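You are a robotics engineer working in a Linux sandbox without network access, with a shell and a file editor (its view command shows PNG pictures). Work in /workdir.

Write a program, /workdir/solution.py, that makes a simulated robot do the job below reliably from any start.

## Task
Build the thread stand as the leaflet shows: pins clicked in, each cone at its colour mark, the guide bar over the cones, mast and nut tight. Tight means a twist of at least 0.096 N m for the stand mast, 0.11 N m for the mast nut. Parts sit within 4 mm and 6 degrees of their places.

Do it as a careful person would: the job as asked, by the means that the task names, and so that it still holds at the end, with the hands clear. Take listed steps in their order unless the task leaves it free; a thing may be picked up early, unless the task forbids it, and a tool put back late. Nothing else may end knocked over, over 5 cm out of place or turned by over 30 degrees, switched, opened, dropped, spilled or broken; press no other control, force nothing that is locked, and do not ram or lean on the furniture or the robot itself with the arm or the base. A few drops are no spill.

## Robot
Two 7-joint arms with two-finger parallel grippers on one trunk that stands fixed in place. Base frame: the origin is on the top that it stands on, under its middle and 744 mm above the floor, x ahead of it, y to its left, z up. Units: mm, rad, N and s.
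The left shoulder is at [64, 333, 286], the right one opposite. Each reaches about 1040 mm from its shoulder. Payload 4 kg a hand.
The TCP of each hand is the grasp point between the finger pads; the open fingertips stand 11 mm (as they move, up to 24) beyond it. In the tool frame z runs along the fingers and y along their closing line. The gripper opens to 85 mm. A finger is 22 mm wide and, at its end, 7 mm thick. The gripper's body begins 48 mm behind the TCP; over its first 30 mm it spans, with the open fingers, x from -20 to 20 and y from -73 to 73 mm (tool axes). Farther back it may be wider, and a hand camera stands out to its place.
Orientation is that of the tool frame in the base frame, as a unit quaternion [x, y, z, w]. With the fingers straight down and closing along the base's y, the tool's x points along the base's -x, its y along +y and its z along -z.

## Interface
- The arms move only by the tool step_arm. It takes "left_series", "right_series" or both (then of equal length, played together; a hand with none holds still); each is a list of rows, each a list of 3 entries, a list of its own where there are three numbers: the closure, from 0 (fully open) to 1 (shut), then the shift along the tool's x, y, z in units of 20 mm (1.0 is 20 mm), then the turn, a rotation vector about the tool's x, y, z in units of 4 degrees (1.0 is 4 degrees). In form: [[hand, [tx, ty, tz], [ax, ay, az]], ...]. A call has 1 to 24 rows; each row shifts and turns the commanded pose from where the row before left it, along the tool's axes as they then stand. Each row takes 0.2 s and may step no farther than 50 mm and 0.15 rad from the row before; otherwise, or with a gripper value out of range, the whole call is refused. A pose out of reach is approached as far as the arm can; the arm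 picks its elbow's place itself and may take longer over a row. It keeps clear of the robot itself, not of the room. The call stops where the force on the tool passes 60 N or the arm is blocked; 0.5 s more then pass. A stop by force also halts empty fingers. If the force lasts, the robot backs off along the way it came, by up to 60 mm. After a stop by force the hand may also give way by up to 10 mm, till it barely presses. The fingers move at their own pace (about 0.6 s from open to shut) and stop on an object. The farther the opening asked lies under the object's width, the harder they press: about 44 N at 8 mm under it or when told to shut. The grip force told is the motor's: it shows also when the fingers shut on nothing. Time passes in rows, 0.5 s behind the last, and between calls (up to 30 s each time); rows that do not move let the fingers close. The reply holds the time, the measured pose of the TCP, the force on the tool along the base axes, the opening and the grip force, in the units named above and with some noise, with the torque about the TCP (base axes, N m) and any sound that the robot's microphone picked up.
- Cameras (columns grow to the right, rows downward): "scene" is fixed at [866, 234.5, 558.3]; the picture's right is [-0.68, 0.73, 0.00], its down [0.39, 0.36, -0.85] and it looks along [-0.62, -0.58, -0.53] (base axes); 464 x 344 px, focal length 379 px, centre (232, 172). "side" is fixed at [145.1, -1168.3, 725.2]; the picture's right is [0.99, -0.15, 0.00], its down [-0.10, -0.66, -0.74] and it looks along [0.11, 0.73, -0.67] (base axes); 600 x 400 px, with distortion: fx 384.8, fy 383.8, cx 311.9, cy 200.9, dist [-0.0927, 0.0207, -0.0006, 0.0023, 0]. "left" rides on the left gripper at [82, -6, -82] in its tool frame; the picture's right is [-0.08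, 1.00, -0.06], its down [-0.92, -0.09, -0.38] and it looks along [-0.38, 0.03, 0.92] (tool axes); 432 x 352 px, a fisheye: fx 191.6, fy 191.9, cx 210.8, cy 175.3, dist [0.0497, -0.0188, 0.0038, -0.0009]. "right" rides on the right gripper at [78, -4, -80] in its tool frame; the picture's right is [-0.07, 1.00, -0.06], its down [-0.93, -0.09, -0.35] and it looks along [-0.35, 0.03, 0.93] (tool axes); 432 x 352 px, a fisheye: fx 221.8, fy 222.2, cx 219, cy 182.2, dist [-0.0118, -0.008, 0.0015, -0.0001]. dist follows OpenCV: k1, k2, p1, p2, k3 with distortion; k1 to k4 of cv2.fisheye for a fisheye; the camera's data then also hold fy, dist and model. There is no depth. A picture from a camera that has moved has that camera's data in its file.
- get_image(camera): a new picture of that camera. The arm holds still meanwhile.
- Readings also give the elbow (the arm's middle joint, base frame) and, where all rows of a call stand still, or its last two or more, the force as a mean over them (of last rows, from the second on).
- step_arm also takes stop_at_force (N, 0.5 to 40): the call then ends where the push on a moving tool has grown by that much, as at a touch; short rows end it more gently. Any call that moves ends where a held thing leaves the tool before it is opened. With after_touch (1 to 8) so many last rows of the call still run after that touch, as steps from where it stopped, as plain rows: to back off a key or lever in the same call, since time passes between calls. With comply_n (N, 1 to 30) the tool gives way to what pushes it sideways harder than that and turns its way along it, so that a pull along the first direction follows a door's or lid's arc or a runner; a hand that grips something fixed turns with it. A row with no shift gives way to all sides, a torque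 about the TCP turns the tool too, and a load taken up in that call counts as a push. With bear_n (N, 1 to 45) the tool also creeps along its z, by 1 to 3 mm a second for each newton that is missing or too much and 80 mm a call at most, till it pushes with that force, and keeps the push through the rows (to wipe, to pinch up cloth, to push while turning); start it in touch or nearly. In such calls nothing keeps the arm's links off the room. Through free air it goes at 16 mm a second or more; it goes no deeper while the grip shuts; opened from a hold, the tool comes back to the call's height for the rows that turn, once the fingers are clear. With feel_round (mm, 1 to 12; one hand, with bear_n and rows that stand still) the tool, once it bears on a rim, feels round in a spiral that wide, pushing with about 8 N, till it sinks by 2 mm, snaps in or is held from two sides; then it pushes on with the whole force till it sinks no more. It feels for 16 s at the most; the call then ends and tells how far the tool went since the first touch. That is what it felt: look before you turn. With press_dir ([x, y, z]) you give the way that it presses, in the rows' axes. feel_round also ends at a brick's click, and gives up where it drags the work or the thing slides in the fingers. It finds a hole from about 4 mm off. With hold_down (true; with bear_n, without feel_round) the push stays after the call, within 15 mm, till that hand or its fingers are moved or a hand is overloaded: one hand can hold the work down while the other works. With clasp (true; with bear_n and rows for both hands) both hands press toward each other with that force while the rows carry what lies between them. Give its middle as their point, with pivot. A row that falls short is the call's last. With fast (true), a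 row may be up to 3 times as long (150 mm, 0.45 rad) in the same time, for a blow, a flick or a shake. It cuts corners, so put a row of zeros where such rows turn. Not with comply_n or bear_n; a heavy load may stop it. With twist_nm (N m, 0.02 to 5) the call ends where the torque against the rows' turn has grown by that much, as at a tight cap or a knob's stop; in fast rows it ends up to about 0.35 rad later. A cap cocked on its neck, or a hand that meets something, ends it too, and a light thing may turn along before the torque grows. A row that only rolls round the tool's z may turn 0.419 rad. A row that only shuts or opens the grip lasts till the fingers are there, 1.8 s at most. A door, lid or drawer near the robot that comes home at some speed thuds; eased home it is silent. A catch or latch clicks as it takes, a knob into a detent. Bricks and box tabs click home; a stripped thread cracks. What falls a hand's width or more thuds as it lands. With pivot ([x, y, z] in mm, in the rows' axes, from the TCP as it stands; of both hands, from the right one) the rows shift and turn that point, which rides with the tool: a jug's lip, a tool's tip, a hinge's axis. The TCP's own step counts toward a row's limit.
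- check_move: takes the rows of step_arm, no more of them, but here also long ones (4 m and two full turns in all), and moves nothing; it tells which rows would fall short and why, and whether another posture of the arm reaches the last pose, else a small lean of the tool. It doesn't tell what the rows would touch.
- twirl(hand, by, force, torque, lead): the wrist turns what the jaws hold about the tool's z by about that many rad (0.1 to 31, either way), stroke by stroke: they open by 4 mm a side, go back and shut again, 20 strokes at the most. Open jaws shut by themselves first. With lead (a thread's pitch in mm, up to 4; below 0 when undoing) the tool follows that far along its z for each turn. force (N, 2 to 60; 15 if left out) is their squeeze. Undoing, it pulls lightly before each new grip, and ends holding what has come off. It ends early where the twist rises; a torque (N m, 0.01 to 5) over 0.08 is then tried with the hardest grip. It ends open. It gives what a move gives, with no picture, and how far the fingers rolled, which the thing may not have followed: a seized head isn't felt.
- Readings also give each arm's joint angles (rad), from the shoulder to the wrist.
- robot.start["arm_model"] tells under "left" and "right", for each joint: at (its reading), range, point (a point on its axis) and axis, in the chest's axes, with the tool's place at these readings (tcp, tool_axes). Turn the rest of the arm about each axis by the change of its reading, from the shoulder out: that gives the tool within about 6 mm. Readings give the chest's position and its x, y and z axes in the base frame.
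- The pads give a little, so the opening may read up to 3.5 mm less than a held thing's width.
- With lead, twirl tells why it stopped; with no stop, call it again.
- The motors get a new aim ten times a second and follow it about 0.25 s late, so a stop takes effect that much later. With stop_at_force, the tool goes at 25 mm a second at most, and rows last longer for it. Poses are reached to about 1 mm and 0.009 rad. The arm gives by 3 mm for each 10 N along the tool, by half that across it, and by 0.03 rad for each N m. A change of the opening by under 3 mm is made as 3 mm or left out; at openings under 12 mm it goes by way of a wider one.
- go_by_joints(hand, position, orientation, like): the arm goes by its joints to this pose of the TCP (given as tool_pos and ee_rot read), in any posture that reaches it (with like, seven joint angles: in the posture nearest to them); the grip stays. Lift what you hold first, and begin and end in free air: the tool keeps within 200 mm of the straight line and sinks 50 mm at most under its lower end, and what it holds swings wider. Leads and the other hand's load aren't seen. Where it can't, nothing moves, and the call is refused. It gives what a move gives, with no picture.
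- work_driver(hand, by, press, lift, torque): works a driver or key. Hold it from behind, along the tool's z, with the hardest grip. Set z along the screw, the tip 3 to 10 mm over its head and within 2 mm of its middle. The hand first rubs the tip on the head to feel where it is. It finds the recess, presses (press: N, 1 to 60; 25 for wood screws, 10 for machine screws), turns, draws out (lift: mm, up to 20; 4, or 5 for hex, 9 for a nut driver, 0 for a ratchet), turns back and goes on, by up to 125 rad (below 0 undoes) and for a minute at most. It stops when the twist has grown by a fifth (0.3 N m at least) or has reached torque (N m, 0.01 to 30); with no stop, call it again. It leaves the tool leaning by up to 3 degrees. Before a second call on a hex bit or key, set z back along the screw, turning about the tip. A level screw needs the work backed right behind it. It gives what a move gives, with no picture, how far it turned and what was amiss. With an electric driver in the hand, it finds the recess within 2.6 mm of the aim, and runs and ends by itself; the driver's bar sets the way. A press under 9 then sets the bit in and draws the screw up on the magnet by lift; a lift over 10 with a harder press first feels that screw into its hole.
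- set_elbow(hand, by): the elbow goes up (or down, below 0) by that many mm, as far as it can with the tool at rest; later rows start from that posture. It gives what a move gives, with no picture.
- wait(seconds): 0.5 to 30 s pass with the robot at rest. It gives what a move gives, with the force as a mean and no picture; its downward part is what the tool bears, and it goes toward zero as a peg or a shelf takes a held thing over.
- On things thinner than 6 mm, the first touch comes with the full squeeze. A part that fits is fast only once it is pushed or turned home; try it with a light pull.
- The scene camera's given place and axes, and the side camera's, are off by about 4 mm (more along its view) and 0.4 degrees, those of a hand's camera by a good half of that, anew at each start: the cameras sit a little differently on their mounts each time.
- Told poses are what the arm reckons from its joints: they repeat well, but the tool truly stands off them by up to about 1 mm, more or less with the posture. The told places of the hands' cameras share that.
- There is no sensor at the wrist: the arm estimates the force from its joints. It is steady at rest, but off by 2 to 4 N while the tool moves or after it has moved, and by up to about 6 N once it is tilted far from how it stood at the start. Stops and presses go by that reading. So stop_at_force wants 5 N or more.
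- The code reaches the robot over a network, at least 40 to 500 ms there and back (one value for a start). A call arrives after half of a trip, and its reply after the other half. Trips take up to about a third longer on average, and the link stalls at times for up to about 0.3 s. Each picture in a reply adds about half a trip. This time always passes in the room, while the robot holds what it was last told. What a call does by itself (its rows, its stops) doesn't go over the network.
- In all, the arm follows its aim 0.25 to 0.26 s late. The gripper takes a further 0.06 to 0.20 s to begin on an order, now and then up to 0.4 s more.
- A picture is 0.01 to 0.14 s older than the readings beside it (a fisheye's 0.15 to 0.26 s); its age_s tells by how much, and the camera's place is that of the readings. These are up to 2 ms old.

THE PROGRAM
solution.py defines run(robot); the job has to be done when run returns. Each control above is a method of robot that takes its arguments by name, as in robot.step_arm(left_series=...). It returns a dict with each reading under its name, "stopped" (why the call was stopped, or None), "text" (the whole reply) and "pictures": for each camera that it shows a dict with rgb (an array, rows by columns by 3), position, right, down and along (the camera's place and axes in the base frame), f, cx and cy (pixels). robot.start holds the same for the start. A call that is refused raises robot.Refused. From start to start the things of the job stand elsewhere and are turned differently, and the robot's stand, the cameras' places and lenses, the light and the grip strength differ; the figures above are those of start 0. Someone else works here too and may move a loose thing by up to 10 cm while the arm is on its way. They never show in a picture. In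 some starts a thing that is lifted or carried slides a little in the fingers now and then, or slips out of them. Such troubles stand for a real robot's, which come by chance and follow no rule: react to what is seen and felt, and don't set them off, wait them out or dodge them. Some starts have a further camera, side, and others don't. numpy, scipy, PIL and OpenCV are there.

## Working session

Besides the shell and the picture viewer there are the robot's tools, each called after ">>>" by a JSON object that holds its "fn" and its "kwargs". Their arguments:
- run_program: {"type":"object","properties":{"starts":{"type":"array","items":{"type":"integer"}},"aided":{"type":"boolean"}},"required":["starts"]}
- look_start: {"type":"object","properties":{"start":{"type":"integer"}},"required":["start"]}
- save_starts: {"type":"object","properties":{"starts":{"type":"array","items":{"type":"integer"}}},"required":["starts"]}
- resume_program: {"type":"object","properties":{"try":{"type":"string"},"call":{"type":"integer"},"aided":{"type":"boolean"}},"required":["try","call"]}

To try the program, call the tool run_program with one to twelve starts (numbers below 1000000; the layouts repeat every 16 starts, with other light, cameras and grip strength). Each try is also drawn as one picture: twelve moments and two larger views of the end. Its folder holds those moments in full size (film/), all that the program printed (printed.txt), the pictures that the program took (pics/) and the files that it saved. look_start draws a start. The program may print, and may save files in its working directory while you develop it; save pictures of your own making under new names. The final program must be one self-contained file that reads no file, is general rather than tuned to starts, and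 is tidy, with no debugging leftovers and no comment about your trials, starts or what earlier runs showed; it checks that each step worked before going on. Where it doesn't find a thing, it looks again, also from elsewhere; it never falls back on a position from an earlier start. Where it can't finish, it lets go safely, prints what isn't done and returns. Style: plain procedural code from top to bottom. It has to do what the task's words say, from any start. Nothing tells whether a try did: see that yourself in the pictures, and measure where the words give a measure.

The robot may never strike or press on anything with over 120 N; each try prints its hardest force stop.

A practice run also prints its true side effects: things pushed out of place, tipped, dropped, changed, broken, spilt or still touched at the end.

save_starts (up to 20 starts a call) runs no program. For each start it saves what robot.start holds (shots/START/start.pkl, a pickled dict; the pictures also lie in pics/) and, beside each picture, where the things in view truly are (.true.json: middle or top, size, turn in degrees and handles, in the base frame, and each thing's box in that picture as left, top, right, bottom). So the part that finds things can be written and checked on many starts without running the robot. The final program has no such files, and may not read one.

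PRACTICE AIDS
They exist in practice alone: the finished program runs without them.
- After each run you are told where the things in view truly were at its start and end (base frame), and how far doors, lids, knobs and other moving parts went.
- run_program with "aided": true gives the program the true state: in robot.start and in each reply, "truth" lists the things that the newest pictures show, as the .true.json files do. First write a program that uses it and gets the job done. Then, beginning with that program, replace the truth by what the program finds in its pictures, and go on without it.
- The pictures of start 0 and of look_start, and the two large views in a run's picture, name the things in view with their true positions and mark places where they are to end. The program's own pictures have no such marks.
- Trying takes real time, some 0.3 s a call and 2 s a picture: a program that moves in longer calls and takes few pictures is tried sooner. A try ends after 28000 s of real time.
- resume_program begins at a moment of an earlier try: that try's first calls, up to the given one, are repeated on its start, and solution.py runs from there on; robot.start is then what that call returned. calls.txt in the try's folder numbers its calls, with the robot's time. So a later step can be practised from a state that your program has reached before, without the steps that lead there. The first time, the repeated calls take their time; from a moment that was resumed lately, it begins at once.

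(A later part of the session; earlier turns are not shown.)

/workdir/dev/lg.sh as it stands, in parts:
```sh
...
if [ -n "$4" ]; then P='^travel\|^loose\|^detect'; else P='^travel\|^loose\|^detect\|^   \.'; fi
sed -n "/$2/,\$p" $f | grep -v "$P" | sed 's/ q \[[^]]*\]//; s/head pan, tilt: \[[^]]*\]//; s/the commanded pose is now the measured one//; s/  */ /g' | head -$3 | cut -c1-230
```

```bash
cd /workdir && for f in runs/016_start*/log.txt; do grep -B3 "left the tool" $f | grep -v "^--" | sed 's/ q \[[^]]*\]//; s/head pan, tilt: \[[^]]*\]//; s/the commanded pose is now the measured one//; s/  */ /g; s/stopped in row//; s/(.* hand): the held thing//' | cut -c1-120 | awk -v f=$(echo $f | grep -o 'start[0-9]*') '{print f, $0}'; done | grep -B2 "left the tool" | grep -v "^--"; grep -h "Not\|over 60\|60 N\|force on the tool passed\|too high" runs/016_start{34,41}/log.txt | cut -c1-300
```

```text
start32  . 726.0 r [221.2, -258.6, 121.6] F [2.1, 2.5, 1.3] g 52.1 22.5
start32 off [-0.32 -0.36 2.39]
start32  . 727.8 r [221.5, -258.4, 92.3] F [1.2, -0.4, 2.2] g 45.6 0.2  1  left the tool; 
start33  . 520.0 r [219.2, -452.0, 120.6] F [0.0, 0.3, 1.4] g 52.9 21.4
start33 off [-1.06 -0.33 3.25]
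start33  . 521.7 r [220.2, -451.5, 88.1] F [0.9, 0.8, 1.6] g 46.4 0.3  1  left the tool; 
start33  . 616.2 r [233.7, -274.4, 122.9] F [0.3, 0.6, 1.2] g 52.9 20.9
start33 off [0.27 0.58 3.52]
start33  . 617.5 r [232.9, -275.6, 102.6] F [0.4, -0.1, 0.1] g 46.4 0.1  1  left the tool; 
start34  . 788.4 r [257.2, -45.2, 116.2] F [1.3, -0.5, 1.0] g 40.5 32.2 stops so far: 1, the hardest at 60 N
start34 travel [ 185.13 -432.7 205.28] top 296.2 100 4
start34  . 789.9 r [257.6, -45.5, 221.4] F [1.5, 0.7, 3.1] g 31.2 0.1 stops so far: 1, the hardest at 60 N  4  left the tool; 
start34  . 1157.5 r [147.6, 1.5, 57.8] F [1.1, -0.4, 0.1] g 23.5 2.5 stops so far: 1, the hardest at 60 N
start34 travel [ 187.7 -380.04 261.14] top 77.8 100 4
start34  . 1158.1 r [147.8, 1.5, 62.9] F [1.4, -2.3, 0.2] g 17.5 0.1 stops so far: 1, the hardest at 60 N  1  left the tool; 
start34  . 1212.1 r [147.3, 1.9, 26.1] F [1.0, -1.1, 0.9] g 26.5 38.4 stops so far: 1, the hardest at 60 N
start34 gap 26.5 26.97 38.4
start34  . 1213.3 r [147.1, 1.0, 58.9] F [0.8, 0.0, 0.8] g 17.2 0.1 stops so far: 1, the hardest at 60 N  3  left the tool; 
start37 travel [ 213.12 -324.76 126.11] top 252.1 100 4
start37  . 415.4 r [53.4, -632.9, 253.2] F [-0.3, 1.2, -1.3] g 11.7 25.3
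start37  . 417.3 r [115.7, -608.2, 255.4] F [-0.8, 0.7, 1.1] g 2.0 0.0 heard: thud stopped  left the tool; 
start38  . 687.6 l [245.1, 221.3, 113.6] F [-0.2, -0.7, -1.0] g 50.8 18.1
start38 off [-0.72 -0.16 2.67]
start38  . 690.0 l [246.3, 221.1, 70.9] F [0.6, 1.1, -0.5] g 45.3 0.2  2  left the tool; 
start39  . 535.8 l [398.6, 62.7, 73.1] F [0.9, 0.3, 0.3] g 51.5 0.1
start39 SETBACK the pad is not in the fingers
start39  . 536.6 l [398.9, 63.3, 98.1] F [-0.4, 2.0, -0.3] g 45.2 0.0  2  left the tool; 
start39  . 707.5 l [236.0, 422.4, 115.7] F [0.5, 0.9, 1.9] g 51.5 19.5
start39 off [0.17 0.44 2.96]
start39  . 709.2 l [235.2, 422.0, 84.5] F [-0.5, 0.3, 1.5] g 46.8 0.1  1  left the tool; 
start40  . 590.0 l [203.0, 354.9, 126.7] F [0.6, -0.6, -0.9] g 52.9 19.9 
start40 off [ 0.18 -0.36 3.18]
start40  . 591.7 l [202.3, 355.1, 93.1] F [0.1, -0.7, -0.2] g 46.6 0.2  2  left the tool; 
start40  . 619.6 l [243.7, 182.5, 124.9] F [0.0, -1.9, -0.2] g 52.9 19.5 
start40 off [ 0.19 -0.63 3.22]
start40  . 621.3 l [243.4, 183.0, 94.4] F [-0.3, -0.1, -0.2] g 46.6 0.1  2  left the tool; 
start42  . 633.2 r [205.0, -354.5, 120.4] F [-1.3, -1.4, -1.0] g 49.9 13.0
start42 off [0.12 0.44 3.14]
start42  . 635.1 r [204.4, -354.9, 84.5] F [-0.5, -2.1, 0.5] g 45.6 0.0  2  left the tool; 
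   . 383.7 r [183.6, -430.3, 115.4] F [1.6, -1.1, 1.9] g 0.0 29.0 q [-1.   0.2 -0.4  2.5  0.1  0.6 -0.2] heard: snap stops so far: 1, the hardest at 60 N stopped in row 1 (right hand): the force on the tool passed its limit at 60 N (the readings are from after the stop); the commanded pose is now th
   . 384.4 r [185.0, -432.0, 117.6] F [0.7, -1.5, 1.5] g 0.0 31.3 q [-1.   0.2 -0.4  2.5  0.1  0.6 -0.2] stops so far: 1, the hardest at 60 N
   . 385.2 r [186.0, -431.6, 145.5] F [2.1, -1.0, 1.4] g 0.0 31.9 q [-1.1  0.1 -0.4  2.5  0.   0.8 -0.1] stops so far: 1, the hardest at 60 N
   . 386.4 r [186.0, -431.6, 145.2] F [2.0, -0.5, 1.6] g 30.0 0.1 q [-1.1  0.1 -0.4  2.5  0.   0.8 -0.1] stops so far: 1, the hardest at 60 N
   . 387.1 r [185.9, -431.6, 145.2] F [2.1, -0.4, 1.5] g 30.0 0.0 q [-1.1  0.1 -0.4  2.5  0.   0.8 -0.1] stops so far: 1, the hardest at 60 N
   . 388.9 r [185.9, -431.6, 145.2] F [2.1, -0.4, 1.6] g 26.0 0.0 q [-1.1  0.1 -0.4  2.5  0.   0.8 -0.1] stops so far: 1, the hardest at 60 N
   . 389.7 r [184.8, -432.0, 153.2] F [1.1, 0.1, 0.0] g 26.0 0.0 q [-1.1  0.  -0.4  2.4 -0.   0.8 -0.1] stops so far: 1, the hardest at 60 N
   . 392.4 r [97.2, -670.6, 153.6] F [2.0, 0.2, -0.8] g 26.0 0.2 q [-1.5  0.6  0.   1.7 -0.   1.3 -0.1] stops so far: 1, the hardest at 60 N
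   . 393.1 r [97.8, -670.2, 133.2] F [1.0, -1.2, 1.7] g 26.0 0.1 q [-1.5  0.6  0.   1.7 -0.   1.2 -0.1] stops so far: 1, the hardest at 60 N
   . 393.9 r [97.7, -670.4, 133.6] F [1.2, -1.3, 1.8] g 26.0 0.0 q [-1.5  0.6  0.   1.7 -0.   1.2 -0.1] stops so far: 1, the hardest at 60 N
   . 394.8 r [97.7, -669.5, 125.8] F [1.9, -0.3, 2.0] g 26.0 0.1 q [-1.5  0.6  0.   1.7 -0.   1.2 -0.1] stops so far: 1, the hardest at 60 N
   . 397.1 r [97.5, -669.9, 81.2] F [1.3, -0.9, -0.5] g 26.0 0.0 q [-1.5  0.7 -0.   1.8 -0.   1.1 -0.1] stops so far: 1, the hardest at 60 N
   . 398.1 r [97.9, -669.8, 82.1] F [1.5, 0.2, 0.3] g 11.2 38.8 q [-1.5  0.7 -0.   1.8 -0.   1.1 -0.1] stops so far: 1, the hardest at 60 N
   . 399.3 r [98.0, -669.6, 111.7] F [1.7, 1.3, 1.3] g 11.2 39.1 q [-1.5  0.6 -0.   1.7 -0.   1.2 -0.1] stops so far: 1, the hardest at 60 N
   . 400.9 r [98.4, -669.0, 232.3] F [0.8, -0.8, 0.7] g 11.2 38.8 q [-1.5  0.5  0.   1.6 -0.   1.5 -0.1] stops so far: 1, the hardest at 60 N
   . 403.2 r [224.7, -550.0, 240.1] F [1.3, 1.1, 2.0] g 11.2 38.8 q [-0.9  0.3  0.   1.8  0.   1.4  0. ] stops so far: 1, the hardest at 60 N
   . 405.4 r [248.6, -414.5, 239.9] F [3.4, -2.6, 0.8] g 11.2 38.5 q [-0.4  0.2 -0.   2.   0.1  1.4  0.1] stops so far: 1, the hardest at 60 N
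   . 407.6 r [196.5, -326.7, 231.7] F [2.4, -1.1, 4.3] g 11.2 39.0 q [ 0.1  0.  -0.1  2.2  0.1  1.3  0.2] stops so far: 1, the hardest at 60 N
   . 408.9 r [196.3, -326.4, 124.3] F [2.0, -2.0, 2.2] g 11.2 38.5 q [ 0.1  0.3 -0.1  2.4  0.2  0.9  0.1] stops so far: 1, the hardest at 60 N
   . 409.7 r [196.3, -326.7, 124.4] F [2.1, -2.2, 2.0] g 11.2 39.3 q [ 0.1  0.3 -0.1  2.4  0.2  0.9  0.1] stops so far: 1, the hardest at 60 N
   . 411.1 r [196.8, -327.5, 107.3] F [0.0, -1.9, 2.9] g 11.2 39.6 q [ 0.1  0.3 -0.1  2.4  0.2  0.8  0.1] stops so far: 1, the hardest at 60 N
   . 411.9 r [197.2, -327.5, 101.8] F [0.4, -2.0, 2.5] g 11.2 38.9 q [ 0.1  0.4 -0.1  2.4  0.2  0.8  0. ] stops so far: 1, the hardest at 60 N
   . 412.6 r [196.6, -328.0, 99.2] F [1.0, -1.2, 3.2] g 11.2 38.6 q [ 0.1  0.4 -0.1  2.4  0.2  0.8  0. ] stops so far: 1, the hardest at 60 N
   . 413.7 r [196.4, -327.1, 88.6] F [1.7, -2.2, 5.5] g 11.2 38.6 q [ 0.1  0.4 -0.1  2.4  0.2  0.7  0. ] stops so far: 1, the hardest at 60 N
   . 415.1 r [196.3, -327.1, 88.5] F [0.8, -1.9, 0.7] g 26.0 0.2 q [ 0.1  0.4 -0.1  2.4  0.2  0.7  0. ] stops so far: 1, the hardest at 60 N
   . 416.0 r [196.4, -327.2, 143.9] F [1.6, -1.7, 2.5] g 26.0 0.1 q [ 0.1  0.2 -0.1  2.4  0.1  1.   0.1] stops so far: 1, the hardest at 60 N
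   . 416.8 r [196.5, -327.1, 143.5] F [1.6, -1.4, 2.6] g 26.0 0.1 q [ 0.1  0.2 -0.1  2.4  0.1  1.   0.1] stops so far: 1, the hardest at 60 N
   . 418.2 r [196.1, -327.2, 144.0] F [0.8, -1.0, 2.7] g 0.0 31.0 q [ 0.1  0.2 -0.1  2.4  0.1  1.   0.1] stops so far: 1, the hardest at 60 N
   . 419.4 r [197.4, -326.4, 138.1] F [1.3, -3.1, 3.9] g 0.0 30.8 q [ 0.2  0.1 -0.   2.5  0.1  0.8  0.2] stops so far: 1, the hardest at 60 N
   . 420.2 r [197.4, -326.3, 138.2] F [1.4, -3.0, 3.8] g 0.0 31.1 q [ 0.2  0.1 -0.   2.5  0.1  0.8  0.2] stops so far: 1, the hardest at 60 N
   . 421.2 r [197.2, -326.7, 126.9] F [0.7, -1.4, 1.8] g 0.0 31.7 q [ 0.2  0.2 -0.   2.5  0.1  0.8  0.2] stops so far: 1, the hardest at 60 N
   . 422.0 r [197.0, -326.7, 125.1] F [0.4, -2.1, 1.7] g 0.0 31.6 q [ 0.2  0.2 -0.   2.5  0.1  0.8  0.2] stops so far: 1, the hardest at 60 N
   . 422.8 r [198.0, -326.5, 123.1] F [0.5, -1.1, 6.4] g 0.0 28.4 q [ 0.2  0.2 -0.   2.5  0.1  0.7  0.2] stops so far: 1, the hardest at 60 N
   . 423.5 r [196.4, -326.5, 121.1] F [1.5, -1.8, 9.0] g 0.0 28.5 q [ 0.2  0.2 -0.   2.5  0.1  0.7  0.2] stops so far: 1, the hardest at 60 N
   . 424.3 r [197.8, -326.4, 120.0] F [-0.2, -1.0, 14.3] g 0.0 28.9 q [ 0.2  0.2 -0.   2.5  0.1  0.7  0.2] stops so far: 1, the hardest at 60 N
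   . 425.1 r [198.4, -326.2, 119.4] F [0.5, -1.0, 19.0] g 0.0 28.6 q [ 0.2  0.2 -0.   2.5  0.1  0.7  0.2] stops so far: 1, the hardest at 60 N
   . 425.8 r [197.6, -326.1, 117.1] F [1.7, -0.6, 19.0] g 0.0 28.6 q [ 0.2  0.2 -0.   2.5  0.1  0.7  0.2] stops so far: 1, the hardest at 60 N
   . 426.6 r [197.2, -326.8, 114.6] F [2.4, 0.2, 19.8] g 0.0 28.9 q [ 0.2  0.2 -0.   2.5  0.1  0.7  0.2] heard: snap stops so far: 1, the hardest at 60 N
   . 427.3 r [197.4, -327.0, 114.6] F [2.3, 0.0, 26.4] g 0.0 29.0 q [ 0.2  0.2 -0.   2.5  0.1  0.7  0.2] stops so far: 1, the hardest at 60 N
   . 428.3 r [196.5, -326.0, 117.8] F [1.0, -0.8, 1.7] g 0.0 30.9 q [ 0.2  0.2 -0.   2.5  0.1  0.7  0.2] stops so far: 1, the hardest at 60 N
   . 429.1 r [197.4, -326.4, 145.2] F [2.3, -1.2, 0.5] g 0.0 31.4 q [ 0.2  0.1 -0.   2.5  0.1  0.9  0.2] stops so far: 1, the hardest at 60 N
   . 430.2 r [197.2, -326.4, 145.2] F [2.7, -0.7, 0.3] g 30.0 0.1 q [ 0.2  0.1 -0.   2.5  0.1  0.9  0.2] stops so far: 1, the hardest at 60 N
   . 431.0 r [197.2, -326.4, 145.2] F [2.7, -0.7, 0.3] g 30.0 0.1 q [ 0.2  0.1 -0.   2.5  0.1  0.9  0.2] stops so far: 1, the hardest at 60 N
   . 432.3 r [197.2, -326.4, 145.2] F [2.7, -0.7, 0.3] g 26.0 0.0 q [ 0.2  0.1 -0.   2.5  0.1  0.9  0.2] stops so far: 1, the hardest at 60 N
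   . 433.7 r [197.2, -326.8, 254.5] F [2.4, -1.8, 2.3] g 26.0 0.0 q [ 0.2 -0.1 -0.   2.2  0.1  1.3  0.3] stops so far: 1, the hardest at 60 N
   . 436.6 r [211.8, -457.3, 254.6] F [0.1, -1.7, 1.3] g 26.0 0.0 q [-0.5 -0.   0.2  2.1  0.   1.3  0.1] stops so far: 1, the hardest at 60 N
   . 439.9 r [84.4, -590.8, 253.3] F [1.5, -0.7, 2.0] g 26.0 0.0 q [-1.4  0.1  0.1  2.  -0.   1.2 -0.1] stops so far: 1, the hardest at 60 N
   . 441.2 r [83.9, -590.2, 133.5] F [0.4, -1.7, 2.0] g 26.0 0.0 q [-1.4  0.3  0.2  2.2 -0.1  0.8 -0. ] stops so far: 1, the hardest at 60 N
   . 442.0 r [84.1, -590.3, 134.2] F [0.2, -1.5, 1.7] g 26.0 0.0 q [-1.4  0.3  0.2  2.2 -0.1  0.8 -0. ] stops so far: 1, the hardest at 60 N
   . 442.9 r [84.6, -590.3, 125.8] F [1.4, -2.6, 2.5] g 26.0 0.0 q [-1.4  0.3  0.2  2.2 -0.1  0.8  0. ] stops so far: 1, the hardest at 60 N
   . 445.2 r [84.9, -590.3, 82.6] F [1.5, -0.9, 2.1] g 26.0 0.0 q [-1.4  0.4  0.1  2.3 -0.1  0.6  0. ] stops so far: 1, the hardest at 60 N
   . 446.2 r [85.0, -590.4, 82.7] F [1.5, -1.0, 2.4] g 11.5 38.6 q [-1.4  0.4  0.1  2.3 -0.1  0.6  0. ] stops so far: 1, the hardest at 60 N
   . 447.4 r [85.0, -589.9, 112.7] F [1.8, 0.0, 0.0] g 11.5 38.8 q [-1.4  0.3  0.2  2.2 -0.1  0.7  0. ] stops so far: 1, the hardest at 60 N
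   . 448.1 r [84.9, -589.5, 133.1] F [2.3, -2.0, 1.3] g 11.5 38.8 q [-1.3  0.3  0.2  2.2 -0.1  0.8  0. ] stops so far: 1, the hardest at 60 N
   . 450.0 r [177.8, -503.1, 132.6] F [1.6, 0.3, 0.3] g 11.5 38.1 q [-1.   0.2  0.   2.4  0.   0.7  0.1] stops so far: 1, the hardest at 60 N
   . 450.7 r [177.6, -503.5, 125.3] F [1.2, -1.6, 1.3] g 11.5 38.7 q [-1.   0.2  0.   2.4  0.   0.7  0.1] stops so far: 1, the hardest at 60 N
   . 451.5 r [177.7, -503.5, 125.3] F [1.2, -1.6, 1.4] g 11.5 38.3 q [-1.   0.2  0.   2.4  0.   0.7  0.1] stops so far: 1, the hardest at 60 N
   . 452.9 r [177.0, -503.3, 108.1] F [-0.1, -2.0, 1.8] g 11.5 39.0 q [-1.   0.3  0.   2.4  0.   0.6  0.1] stops so far: 1, the hardest at 60 N
   . 453.7 r [177.9, -503.9, 102.5] F [0.0, -1.1, 2.0] g 11.5 38.6 q [-1.   0.3  0.   2.4  0.   0.6  0.1] stops so far: 1, the hardest at 60 N
   . 454.5 r [177.6, -503.8, 99.3] F [0.8, -0.4, 1.3] g 11.5 38.6 q [-1.   0.3  0.   2.4  0.   0.6  0.1] stops so far: 1, the hardest at 60 N
   . 455.5 r [177.5, -503.4, 88.8] F [1.6, -0.8, 4.3] g 11.5 39.6 q [-0.9  0.3  0.   2.4  0.   0.5  0.1] stops so far: 1, the hardest at 60 N
   . 456.5 r [177.5, -503.0, 87.5] F [3.2, -0.3, 1.3] g 26.0 0.1 q [-0.9  0.3  0.   2.4  0.   0.5  0.1] stops so far: 1, the hardest at 60 N
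   . 457.4 r [177.1, -502.8, 143.8] F [1.9, -0.8, -0.6] g 26.0 0.1 q [-0.9  0.2  0.   2.3  0.   0.8  0.1] stops so far: 1, the hardest at 60 N
   . 458.2 r [177.2, -502.9, 144.2] F [1.6, -1.3, 0.2] g 26.0 0.1 q [-0.9  0.2  0.   2.3  0.   0.8  0.1] stops so far: 1, the hardest at 60 N
   . 459.4 r [177.1, -502.9, 144.1] F [1.5, -1.4, 0.0] g 0.0 30.9 q [-0.9  0.2  0.   2.3  0.   0.8  0.1] stops so far: 1, the hardest at 60 N
   . 460.7 r [176.3, -501.7, 137.7] F [1.2, -2.1, 0.7] g 0.0 31.3 q [-1.   0.1  0.   2.5  0.   0.6  0.2] stops so far: 1, the hardest at 60 N
   . 461.4 r [176.5, -502.0, 137.9] F [1.1, -2.1, 0.6] g 0.0 30.8 q [-1.   0.1  0.   2.5  0.   0.6  0.2] stops so far: 1, the hardest at 60 N
   . 462.4 r [175.7, -502.3, 127.1] F [0.8, 0.5, 2.4] g 0.0 30.8 q [-1.   0.1  0.   2.5  0.   0.6  0.2] stops so far: 1, the hardest at 60 N
   . 463.2 r [175.5, -502.2, 124.0] F [1.1, -1.1, 1.8] g 0.0 31.2 q [-1.   0.1  0.   2.5  0.   0.5  0.2] stops so far: 1, the hardest at 60 N
   . 464.0 r [177.0, -502.2, 122.6] F [0.0, -2.4, 4.0] g 0.0 28.9 q [-1.   0.1  0.   2.5  0.   0.5  0.2] stops so far: 1, the hardest at 60 N
   . 464.7 r [175.5, -501.9, 121.0] F [0.4, -2.6, 6.5] g 0.0 28.7 q [-1.   0.1  0.   2.5 -0.   0.5  0.2] stops so far: 1, the hardest at 60 N
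   . 465.5 r [176.0, -502.5, 120.1] F [0.1, -2.4, 9.0] g 0.0 28.5 q [-1.   0.1  0.   2.5 -0.   0.5  0.2] stops so far: 1, the hardest at 60 N
   . 466.2 r [177.4, -502.5, 119.0] F [0.6, -2.3, 12.8] g 0.0 28.3 q [-1.   0.1  0.   2.5 -0.   0.5  0.2] stops so far: 1, the hardest at 60 N
   . 467.0 r [175.6, -501.9, 115.2] F [1.8, -1.4, 11.5] g 0.0 28.4 q [-1.   0.1  0.   2.5 -0.   0.5  0.2] heard: snap stops so far: 1, the hardest at 60 N
   . 467.8 r [175.8, -501.9, 115.2] F [0.7, -0.5, 19.6] g 0.0 29.4 q [-1.   0.1  0.   2.5 -0.   0.5  0.2] stops so far: 1, the hardest at 60 N
   . 468.7 r [175.7, -501.9, 118.4] F [0.7, -2.4, 2.3] g 0.0 30.9 q [-1.   0.1  0.   2.5 -0.   0.5  0.2] stops so far: 1, the hardest at 60 N
   . 469.5 r [176.1, -502.3, 144.9] F [3.1, -1.3, 0.5] g 0.0 30.9 q [-1.   0.   0.   2.5  0.   0.6  0.2] stops so far: 1, the hardest at 60 N
   . 470.7 r [176.1, -502.3, 144.6] F [3.1, -1.0, 0.3] g 30.0 0.0 q [-1.   0.   0.   2.5  0.   0.6  0.2] stops so far: 1, the hardest at 60 N
   . 471.4 r [176.1, -502.3, 144.6] F [3.1, -1.0, 0.3] g 30.0 0.0 q [-1.   0.   0.   2.5  0.   0.6  0.2] stops so far: 1, the hardest at 60 N
   . 472.8 r [176.1, -502.3, 144.6] F [3.1, -1.0, 0.3] g 26.0 0.2 q [-1.   0.   0.   2.5  0.   0.6  0.2] stops so far: 1, the hardest at 60 N
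   . 473.6 r [176.2, -502.4, 154.3] F [0.8, -1.4, 0.9] g 26.0 0.1 q [-1.   0.   0.   2.4  0.   0.7  0.2] stops so far: 1, the hardest at 60 N
   . 476.4 r [111.3, -729.0, 153.5] F [1.3, 0.0, 2.3] g 26.0 0.0 q [-1.4  0.6  0.   1.6 -0.1  1.2 -0.1] stops so far: 1, the hardest at 60 N
   . 477.1 r [110.8, -728.4, 133.4] F [0.8, -0.7, 1.6] g 26.0 0.0 q [-1.4  0.6  0.   1.6 -0.1  1.2 -0.1] stops so far: 1, the hardest at 60 N
   . 477.9 r [110.8, -728.3, 133.7] F [0.8, -0.8, 1.5] g 26.0 0.1 q [-1.4  0.6  0.   1.6 -0.1  1.2 -0.1] stops so far: 1, the hardest at 60 N
   . 478.8 r [110.7, -728.0, 126.0] F [1.8, -0.7, 2.3] g 26.0 0.0 q [-1.4  0.6  0.   1.7 -0.1  1.1 -0.1] stops so far: 1, the hardest at 60 N
< truncated lines 125-1043 >
...so far: 1, the hardest at 60 N
   . 1164.3 r [352.2, -386.9, 213.4] F [1.7, 0.3, -0.4] g 25.2 34.1 q [-0.2  0.3 -0.   1.9  0.   1.3  0. ] stops so far: 1, the hardest at 60 N
   . 1167.1 r [303.2, -620.4, 252.2] F [2.0, -0.6, -0.2] g 25.2 33.9 q [-0.9  0.4 -0.   1.5 -0.   1.5  0. ] stops so far: 1, the hardest at 60 N
   . 1168.0 r [303.4, -620.2, 252.3] F [2.0, -0.7, -0.2] g 25.2 33.9 q [-0.9  0.4 -0.   1.5 -0.   1.5  0. ] stops so far: 1, the hardest at 60 N
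   . 1169.0 r [303.4, -620.2, 252.3] F [1.9, -0.6, -0.3] g 25.2 33.8 q [-0.9  0.4 -0.   1.5 -0.   1.5  0. ] stops so far: 1, the hardest at 60 N
   . 1170.8 r [303.1, -619.2, 235.8] F [1.5, -1.2, 1.1] g 25.2 33.2 q [-0.9  0.4 -0.   1.6  0.   1.4 -0. ] stops so far: 1, the hardest at 60 N
   . 1171.7 r [303.3, -619.6, 231.2] F [0.6, -1.6, 0.6] g 25.2 34.0 q [-0.9  0.4 -0.   1.6  0.   1.4 -0. ] stops so far: 1, the hardest at 60 N
   . 1172.8 r [302.8, -620.5, 227.9] F [1.7, -2.8, 0.0] g 25.2 33.9 q [-0.9  0.4 -0.   1.6  0.   1.4 -0. ] stops so far: 1, the hardest at 60 N
   . 1174.3 r [302.3, -619.1, 219.3] F [2.4, -1.5, 0.2] g 25.2 33.6 q [-0.9  0.5 -0.   1.6  0.   1.4 -0. ] stops so far: 1, the hardest at 60 N stopped in row 1 (right hand): the force on the tool changed by as much as was asked; the commanded pose now lies on the row's line, as far along as the too
   . 1175.6 r [303.5, -619.4, 219.3] F [1.2, -0.8, -0.1] g 40.4 0.1 q [-0.9  0.5 -0.   1.6  0.   1.4 -0. ] stops so far: 1, the hardest at 60 N
   . 1176.6 r [304.3, -619.8, 249.8] F [1.7, -0.7, -2.4] g 40.4 0.1 q [-0.9  0.4 -0.   1.5 -0.   1.4 -0. ] stops so far: 1, the hardest at 60 N
   . 1177.5 r [304.2, -619.8, 249.2] F [1.0, -0.8, -2.0] g 40.4 0.1 q [-0.9  0.4 -0.   1.5 -0.   1.5 -0. ] stops so far: 1, the hardest at 60 N
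   . 1180.8 r [304.2, -619.7, 241.6] F [1.0, -0.8, 0.3] g 40.4 0.2 q [-0.9  0.3  0.   1.7 -0.   1.3  0.7] stops so far: 1, the hardest at 60 N
   . 1183.6 r [303.5, -620.0, 236.6] F [2.2, -1.2, -0.4] g 40.4 0.0 q [-0.9  0.2  0.   1.8 -0.   1.1  1.3] stops so far: 1, the hardest at 60 N
   . 1184.5 r [303.5, -620.1, 236.5] F [2.2, -1.2, -0.4] g 40.4 0.1 q [-0.9  0.2  0.   1.8 -0.   1.1  1.3] stops so far: 1, the hardest at 60 N
   . 1186.3 r [302.8, -618.7, 214.6] F [1.9, -1.4, 0.3] g 40.4 0.0 q [-0.9  0.3  0.   1.9 -0.   1.   1.3] stops so far: 1, the hardest at 60 N
   . 1198.8 r [303.5, -619.4, 214.0] F [1.6, -1.1, -0.9] g 38.8 0.1 q [ 0.1  0.7  1.6  1.9 -0.7  1.3 -3.1] stops so far: 1, the hardest at 60 N fingers rolled: 5.201 strokes: 2
   . 1199.7 r [303.5, -619.4, 214.0] F [1.6, -1.1, -0.9] g 38.8 0.0 q [ 0.1  0.7  1.6  1.9 -0.7  1.3 -3.1] stops so far: 1, the hardest at 60 N
   . 1200.6 r [303.4, -618.8, 241.8] F [1.6, -2.0, -1.6] g 38.8 0.1 q [ 0.1  0.7  1.7  1.8 -0.7  1.4 -3.1] stops so far: 1, the hardest at 60 N
   . 1202.0 r [303.7, -619.1, 316.2] F [1.6, -0.8, -1.7] g 38.8 0.1 q [ 0.1  0.7  1.8  1.7 -0.7  1.7 -3.1] stops so far: 1, the hardest at 60 N
   . 1206.3 r [268.4, -617.7, 265.1] F [2.5, -0.9, 0.1] g 38.8 0.0 q [-0.2  0.7  1.5  1.7 -0.6  1.7 -1.9] stops so far: 1, the hardest at 60 N
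   . 1210.4 r [258.3, -611.7, 249.3] F [1.3, -1.7, -0.4] g 38.8 0.1 q [-0.4  0.5  1.   1.6 -0.4  1.6 -0.8] stops so far: 1, the hardest at 60 N
   . 1214.3 r [271.0, -614.3, 265.6] F [2.9, -0.6, -0.7] g 38.8 0.1 q [-0.6  0.3  0.5  1.6 -0.2  1.4  0.3] stops so far: 1, the hardest at 60 N
   . 1218.3 r [303.3, -619.0, 316.1] F [0.5, -1.7, -1.0] g 38.8 0.0 q [-0.8  0.2  0.1  1.6 -0.   1.3  1.3] stops so far: 1, the hardest at 60 N
   . 1220.4 r [303.2, -619.3, 236.2] F [1.0, -1.6, 0.2] g 38.8 0.2 q [-0.9  0.2  0.   1.8  0.   1.1  1.3] stops so far: 1, the hardest at 60 N
   . 1222.0 r [303.5, -620.3, 215.1] F [2.4, -2.1, 1.9] g 38.8 0.1 q [-0.9  0.3  0.   1.9  0.   1.   1.3] stops so far: 1, the hardest at 60 N
   . 1234.5 r [303.2, -620.0, 214.6] F [1.6, -0.7, 0.1] g 38.8 0.0 q [ 0.1  0.7  1.6  1.9 -0.7  1.3 -3.1] stops so far: 1, the hardest at 60 N fingers rolled: 5.201 strokes: 2
   . 1235.4 r [303.2, -620.0, 214.6] F [1.4, -0.7, 0.0] g 38.8 0.0 q [ 0.1  0.7  1.6  1.9 -0.7  1.3 -3.1] stops so far: 1, the hardest at 60 N
   . 1236.3 r [303.3, -619.8, 241.3] F [1.9, -1.1, -0.3] g 38.8 0.1 q [ 0.1  0.7  1.7  1.8 -0.7  1.4 -3.1] stops so far: 1, the hardest at 60 N
   . 1237.9 r [304.0, -619.9, 316.4] F [2.1, -1.1, -1.2] g 38.8 0.0 q [ 0.1  0.7  1.8  1.7 -0.7  1.7 -3.1] stops so far: 1, the hardest at 60 N
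   . 1242.2 r [268.8, -619.0, 266.2] F [1.7, -0.8, -0.1] g 38.8 0.0 q [-0.2  0.6  1.4  1.7 -0.6  1.7 -1.9] stops so far: 1, the hardest at 60 N
   . 1246.2 r [258.7, -611.8, 250.7] F [1.9, -1.0, -0.1] g 38.8 0.2 q [-0.4  0.5  1.   1.6 -0.4  1.6 -0.8] stops so far: 1, the hardest at 60 N
   . 1250.2 r [271.2, -614.3, 268.0] F [1.4, -0.6, -0.5] g 38.8 0.0 q [-0.6  0.3  0.5  1.6 -0.2  1.4  0.3] stops so far: 1, the hardest at 60 N
   . 1254.2 r [303.6, -620.5, 317.7] F [2.4, -1.2, -0.7] g 38.8 0.2 q [-0.8  0.2  0.   1.6 -0.   1.3  1.3] stops so far: 1, the hardest at 60 N
   . 1255.5 r [303.0, -620.2, 236.5] F [2.2, -1.2, 0.7] g 38.8 0.1 q [-0.8  0.2  0.   1.8 -0.   1.1  1.3] stops so far: 1, the hardest at 60 N
   . 1257.1 r [303.6, -619.5, 214.9] F [1.6, -2.4, 0.9] g 38.8 0.1 q [-0.8  0.3  0.   1.9 -0.   1.   1.3] stops so far: 1, the hardest at 60 N
   . 1269.5 r [303.3, -619.1, 214.6] F [1.3, -0.9, -0.1] g 38.8 0.2 q [ 0.1  0.7  1.6  1.9 -0.7  1.3 -3.1] stops so far: 1, the hardest at 60 N fingers rolled: 5.201 strokes: 2
   . 1270.5 r [303.3, -619.1, 214.5] F [1.2, -0.8, 0.0] g 38.8 0.1 q [ 0.1  0.7  1.6  1.9 -0.7  1.3 -3.1] stops so far: 1, the hardest at 60 N
   . 1271.4 r [303.5, -618.5, 241.8] F [2.8, -2.3, -0.4] g 38.8 0.0 q [ 0.1  0.7  1.7  1.8 -0.7  1.4 -3.1] stops so far: 1, the hardest at 60 N
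   . 1272.8 r [304.3, -618.6, 315.9] F [1.4, -0.9, -0.4] g 38.8 0.1 q [ 0.1  0.7  1.8  1.7 -0.7  1.7 -3.1] stops so far: 1, the hardest at 60 N
   . 1277.1 r [268.3, -617.6, 266.7] F [2.7, -0.9, -0.2] g 38.4 0.1 q [-0.2  0.7  1.4  1.7 -0.6  1.7 -1.9] stops so far: 1, the hardest at 60 N
   . 1281.2 r [258.1, -611.7, 250.7] F [1.2, -0.6, -0.4] g 38.4 0.0 q [-0.4  0.5  1.   1.6 -0.4  1.6 -0.8] stops so far: 1, the hardest at 60 N
   . 1285.1 r [271.6, -614.2, 268.0] F [1.8, 0.0, -1.3] g 38.8 0.2 q [-0.6  0.3  0.5  1.6 -0.2  1.4  0.2] stops so far: 1, the hardest at 60 N
   . 1289.1 r [303.1, -620.0, 317.0] F [1.9, -0.8, -0.9] g 38.4 0.1 q [-0.8  0.2  0.1  1.6 -0.   1.3  1.3] stops so far: 1, the hardest at 60 N
   . 1290.5 r [303.3, -620.0, 237.2] F [2.0, -1.3, 0.5] g 38.8 0.1 q [-0.8  0.2  0.1  1.8 -0.   1.1  1.3] stops so far: 1, the hardest at 60 N
   . 1292.1 r [303.5, -619.9, 214.1] F [1.0, -1.5, -0.1] g 38.4 0.1 q [-0.8  0.3  0.1  1.9 -0.   1.   1.3] stops so far: 1, the hardest at 60 N
   . 1304.5 r [303.4, -619.6, 213.6] F [0.7, -1.4, -0.2] g 38.4 0.0 q [ 0.1  0.7  1.6  1.9 -0.7  1.3 -3.1] stops so far: 1, the hardest at 60 N fingers rolled: 5.201 strokes: 2
   . 1305.4 r [303.4, -619.6, 213.6] F [0.7, -1.3, -0.2] g 38.4 0.0 q [ 0.1  0.7  1.6  1.9 -0.7  1.3 -3.1] stops so far: 1, the hardest at 60 N
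   . 1306.3 r [303.5, -619.8, 241.9] F [2.2, -1.8, -0.7] g 38.4 0.2 q [ 0.1  0.7  1.7  1.8 -0.7  1.4 -3.1] stops so far: 1, the hardest at 60 N
   . 1307.8 r [303.8, -619.8, 316.7] F [0.5, -2.3, -1.1] g 38.4 0.0 q [ 0.1  0.7  1.8  1.7 -0.7  1.7 -3.1] stops so far: 1, the hardest at 60 N
   . 1312.0 r [268.5, -618.3, 266.1] F [2.0, -1.6, 0.9] g 38.4 0.1 q [-0.2  0.7  1.4  1.7 -0.6  1.7 -1.9] stops so far: 1, the hardest at 60 N
   . 1316.1 r [258.8, -612.8, 250.7] F [1.7, -1.6, -0.5] g 38.4 0.0 q [-0.4  0.5  1.   1.6 -0.4  1.6 -0.8] stops so far: 1, the hardest at 60 N
   . 1320.0 r [271.1, -614.1, 267.0] F [1.3, -0.3, -0.7] g 38.4 0.1 q [-0.6  0.3  0.5  1.6 -0.2  1.4  0.3] stops so far: 1, the hardest at 60 N
   . 1324.0 r [303.6, -620.5, 317.2] F [1.3, 0.0, 0.1] g 38.4 0.1 q [-0.8  0.2  0.1  1.6 -0.   1.3  1.3] stops so far: 1, the hardest at 60 N
   . 1325.4 r [303.0, -620.1, 236.4] F [2.1, -0.9, 0.5] g 38.4 0.1 q [-0.8  0.2  0.1  1.8 -0.   1.1  1.3] stops so far: 1, the hardest at 60 N
   . 1327.0 r [303.8, -619.3, 214.7] F [1.5, -0.8, 0.7] g 38.4 0.0 q [-0.9  0.3  0.   1.9 -0.   1.   1.3] stops so far: 1, the hardest at 60 N
   . 1339.4 r [303.3, -618.8, 214.4] F [1.7, -0.8, -0.2] g 38.4 0.1 q [ 0.1  0.7  1.6  1.9 -0.7  1.3 -3.1] stops so far: 1, the hardest at 60 N fingers rolled: 5.201 strokes: 2
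   . 1340.9 r [303.3, -618.8, 214.4] F [1.6, -0.8, -0.2] g 41.2 0.1 q [ 0.1  0.7  1.6  1.9 -0.7  1.3 -3.1] stops so far: 1, the hardest at 60 N
   . 1341.8 r [303.2, -618.7, 242.0] F [1.4, -1.4, -1.4] g 41.2 0.1 q [ 0.1  0.7  1.7  1.8 -0.7  1.4 -3.1] stops so far: 1, the hardest at 60 N
   . 1343.4 r [303.9, -618.6, 316.9] F [2.3, -0.5, -1.4] g 41.2 0.0 q [ 0.1  0.7  1.8  1.7 -0.7  1.7 -3.1] stops so far: 1, the hardest at 60 N
   . 1347.7 r [268.2, -617.6, 266.1] F [2.9, -0.1, -0.1] g 41.2 0.1 q [-0.2  0.7  1.4  1.7 -0.6  1.7 -1.9] stops so far: 1, the hardest at 60 N
   . 1351.7 r [258.2, -611.3, 250.6] F [1.7, 0.0, 0.2] g 41.2 0.1 q [-0.4  0.5  1.   1.7 -0.4  1.6 -0.8] stops so far: 1, the hardest at 60 N
   . 1355.7 r [271.2, -614.6, 267.3] F [1.6, -0.2, -0.4] g 41.2 0.1 q [-0.6  0.3  0.5  1.6 -0.2  1.4  0.3] stops so far: 1, the hardest at 60 N
   . 1359.7 r [302.8, -619.7, 317.4] F [0.6, -1.7, -1.2] g 41.2 0.0 q [-0.9  0.2  0.   1.6 -0.   1.3  1.3] stops so far: 1, the hardest at 60 N
   . 1361.0 r [303.4, -619.7, 236.2] F [1.4, -1.8, 0.7] g 41.2 0.1 q [-0.9  0.2  0.   1.8 -0.   1.1  1.3] stops so far: 1, the hardest at 60 N
   . 1362.6 r [303.2, -619.7, 215.3] F [1.9, -1.3, 0.1] g 41.2 0.0 q [-0.9  0.3  0.   1.9 -0.   1.   1.3] stops so far: 1, the hardest at 60 N
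   . 1375.0 r [303.3, -619.5, 214.9] F [1.9, -0.6, -1.0] g 38.4 0.0 q [ 0.1  0.7  1.6  1.9 -0.7  1.3 -3.1] stops so far: 1, the hardest at 60 N fingers rolled: 5.201 strokes: 2
   . 1376.5 r [303.3, -619.5, 214.9] F [2.0, -0.6, -0.9] g 41.2 0.0 q [ 0.1  0.7  1.6  1.9 -0.7  1.3 -3.1] stops so far: 1, the hardest at 60 N
   . 1377.4 r [303.4, -619.1, 241.2] F [2.1, -1.1, 0.0] g 41.2 0.0 q [ 0.1  0.7  1.7  1.8 -0.7  1.4 -3.1] stops so far: 1, the hardest at 60 N
   . 1378.8 r [303.8, -619.5, 316.7] F [1.7, -1.2, -1.1] g 41.2 0.0 q [ 0.1  0.7  1.8  1.7 -0.7  1.7 -3.1] stops so far: 1, the hardest at 60 N
   . 1383.1 r [268.3, -618.8, 266.1] F [2.9, -0.7, -0.1] g 41.2 0.1 q [-0.2  0.7  1.4  1.7 -0.6  1.7 -1.9] stops so far: 1, the hardest at 60 N
   . 1387.1 r [258.7, -612.1, 250.6] F [0.9, -0.6, -0.5] g 41.2 0.1 q [-0.4  0.5  1.   1.6 -0.4  1.6 -0.8] stops so far: 1, the hardest at 60 N
   . 1391.1 r [271.2, -614.0, 267.4] F [1.3, -0.9, 0.8] g 41.2 0.0 q [-0.6  0.3  0.5  1.6 -0.2  1.4  0.2] stops so far: 1, the hardest at 60 N
   . 1395.1 r [303.0, -619.8, 317.3] F [0.5, -1.3, -1.1] g 41.2 0.0 q [-0.8  0.2  0.   1.6 -0.   1.3  1.3] stops so far: 1, the hardest at 60 N
   . 1396.4 r [303.5, -619.9, 236.5] F [0.3, -1.2, 0.2] g 41.2 0.1 q [-0.8  0.2  0.   1.8 -0.   1.1  1.3] stops so far: 1, the hardest at 60 N
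   . 1398.0 r [303.6, -619.4, 215.0] F [1.2, -1.2, 1.3] g 41.2 0.1 q [-0.8  0.3  0.   1.9 -0.   1.   1.3] stops so far: 1, the hardest at 60 N
   . 1410.4 r [303.3, -619.8, 214.6] F [1.1, -0.9, -0.4] g 38.4 0.0 q [ 0.1  0.7  1.6  1.9 -0.7  1.3 -3.1] stops so far: 1, the hardest at 60 N fingers rolled: 5.201 strokes: 2
   . 1411.9 r [303.3, -619.8, 214.5] F [1.1, -1.0, -0.4] g 41.2 0.0 q [ 0.1  0.7  1.6  1.9 -0.7  1.3 -3.1] stops so far: 1, the hardest at 60 N
   . 1412.8 r [303.3, -618.4, 242.0] F [1.0, -1.0, -0.8] g 41.2 0.1 q [ 0.1  0.7  1.7  1.8 -0.7  1.4 -3.1] stops so far: 1, the hardest at 60 N
   . 1414.2 r [303.6, -619.4, 316.3] F [1.6, -1.3, -0.8] g 41.2 0.0 q [ 0.1  0.7  1.8  1.7 -0.7  1.7 -3.1] stops so far: 1, the hardest at 60 N
   . 1418.5 r [268.1, -617.9, 266.1] F [1.5, -1.1, -0.3] g 41.2 0.1 q [-0.2  0.7  1.4  1.7 -0.6  1.7 -1.9] stops so far: 1, the hardest at 60 N
   . 1422.6 r [258.7, -611.2, 250.8] F [2.4, -0.6, -0.6] g 41.2 0.1 q [-0.4  0.5  1.   1.7 -0.4  1.6 -0.8] stops so far: 1, the hardest at 60 N
   . 1426.5 r [271.4, -614.2, 266.9] F [1.5, -0.9, -0.4] g 41.2 0.0 q [-0.6  0.3  0.5  1.6 -0.2  1.4  0.3] stops so far: 1, the hardest at 60 N
   . 1430.5 r [303.3, -620.2, 317.0] F [0.1, -1.3, -0.7] g 41.2 0.1 q [-0.8  0.2  0.1  1.6 -0.   1.3  1.3] stops so far: 1, the hardest at 60 N
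   . 1431.9 r [303.3, -620.0, 236.8] F [1.0, -1.1, -0.1] g 41.2 0.1 q [-0.9  0.2  0.   1.8 -0.   1.1  1.3] stops so far: 1, the hardest at 60 N
   . 1433.5 r [303.5, -619.3, 214.7] F [1.8, -0.9, -0.2] g 41.2 0.1 q [-0.9  0.3  0.   1.9 -0.   1.   1.3] stops so far: 1, the hardest at 60 N
   . 1445.9 r [303.2, -619.0, 214.2] F [0.7, -0.8, -0.7] g 38.4 0.1 q [ 0.1  0.7  1.6  1.9 -0.7  1.3 -3.1] stops so far: 1, the hardest at 60 N fingers rolled: 5.201 strokes: 2
   . 1447.3 r [303.2, -618.9, 214.2] F [0.6, -0.9, -0.6] g 41.2 0.0 q [ 0.1  0.7  1.6  1.9 -0.7  1.3 -3.1] stops so far: 1, the hardest at 60 N
   . 1448.3 r [303.7, -618.2, 241.1] F [0.8, -1.4, -0.6] g 41.2 0.1 q [ 0.1  0.7  1.7  1.8 -0.7  1.4 -3.1] stops so far: 1, the hardest at 60 N
   . 1449.7 r [303.8, -618.5, 316.8] F [1.4, -0.9, -1.5] g 41.2 0.1 q [ 0.1  0.7  1.8  1.7 -0.7  1.7 -3.1] stops so far: 1, the hardest at 60 N
   . 1454.0 r [268.1, -617.8, 266.5] F [2.2, -0.5, -1.5] g 41.2 0.0 q [-0.2  0.7  1.4  1.7 -0.6  1.7 -1.9] stops so far: 1, the hardest at 60 N
   . 1458.1 r [257.9, -611.4, 250.2] F [2.2, -1.5, -0.1] g 41.2 0.0 q [-0.4  0.5  1.   1.7 -0.4  1.6 -0.8] stops so far: 1, the hardest at 60 N
   . 1462.0 r [271.5, -614.0, 267.0] F [0.7, 0.6, 0.2] g 41.2 0.0 q [-0.6  0.3  0.5  1.6 -0.2  1.4  0.2] stops so far: 1, the hardest at 60 N
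   . 1466.0 r [303.8, -619.6, 316.9] F [1.2, -0.6, -0.1] g 41.2 0.0 q [-0.8  0.2  0.   1.6 -0.   1.3  1.3] stops so far: 1, the hardest at 60 N
   . 1467.4 r [303.3, -619.9, 236.7] F [1.0, 0.2, 0.7] g 41.2 0.1 q [-0.8  0.2  0.   1.8 -0.   1.1  1.3] stops so far: 1, the hardest at 60 N
   . 1469.0 r [303.5, -619.7, 215.0] F [-0.5, -1.0, 1.2] g 41.2 0.0 q [-0.8  0.3  0.   1.9 -0.   1.   1.3] stops so far: 1, the hardest at 60 N
   . 1481.2 r [303.5, -619.8, 214.8] F [0.6, -0.6, 0.9] g 38.4 0.1 q [-0.8  0.3  0.1  1.9 -0.   1.   1. ] stops so far: 1, the hardest at 60 N fingers rolled: 0.367 strokes: 2 stopped: the twist at the wrist rose to the torque asked for
   . 1482.6 r [303.5, -619.8, 214.8] F [0.6, -0.7, 0.8] g 41.2 0.0 q [-0.8  0.3  0.1  1.9 -0.   1.   1. ] stops so far: 1, the hardest at 60 N
   . 1483.7 r [303.0, -619.7, 242.2] F [-0.1, -2.1, 0.3] g 41.2 0.1 q [-0.8  0.2  0.1  1.8 -0.   1.1  1. ] stops so far: 1, the hardest at 60 N
   . 1484.6 r [303.0, -619.7, 241.9] F [0.0, -2.0, 0.2] g 41.2 0.0 q [-0.8  0.2  0.1  1.8 -0.   1.1  1. ] stops so far: 1, the hardest at 60 N
   . 1486.3 r [302.9, -619.7, 292.4] F [1.5, -1.0, -0.3] g 41.2 0.0 q [-0.8  0.2  0.1  1.7 -0.   1.3  1. ] stops so far: 1, the hardest at 60 N
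```

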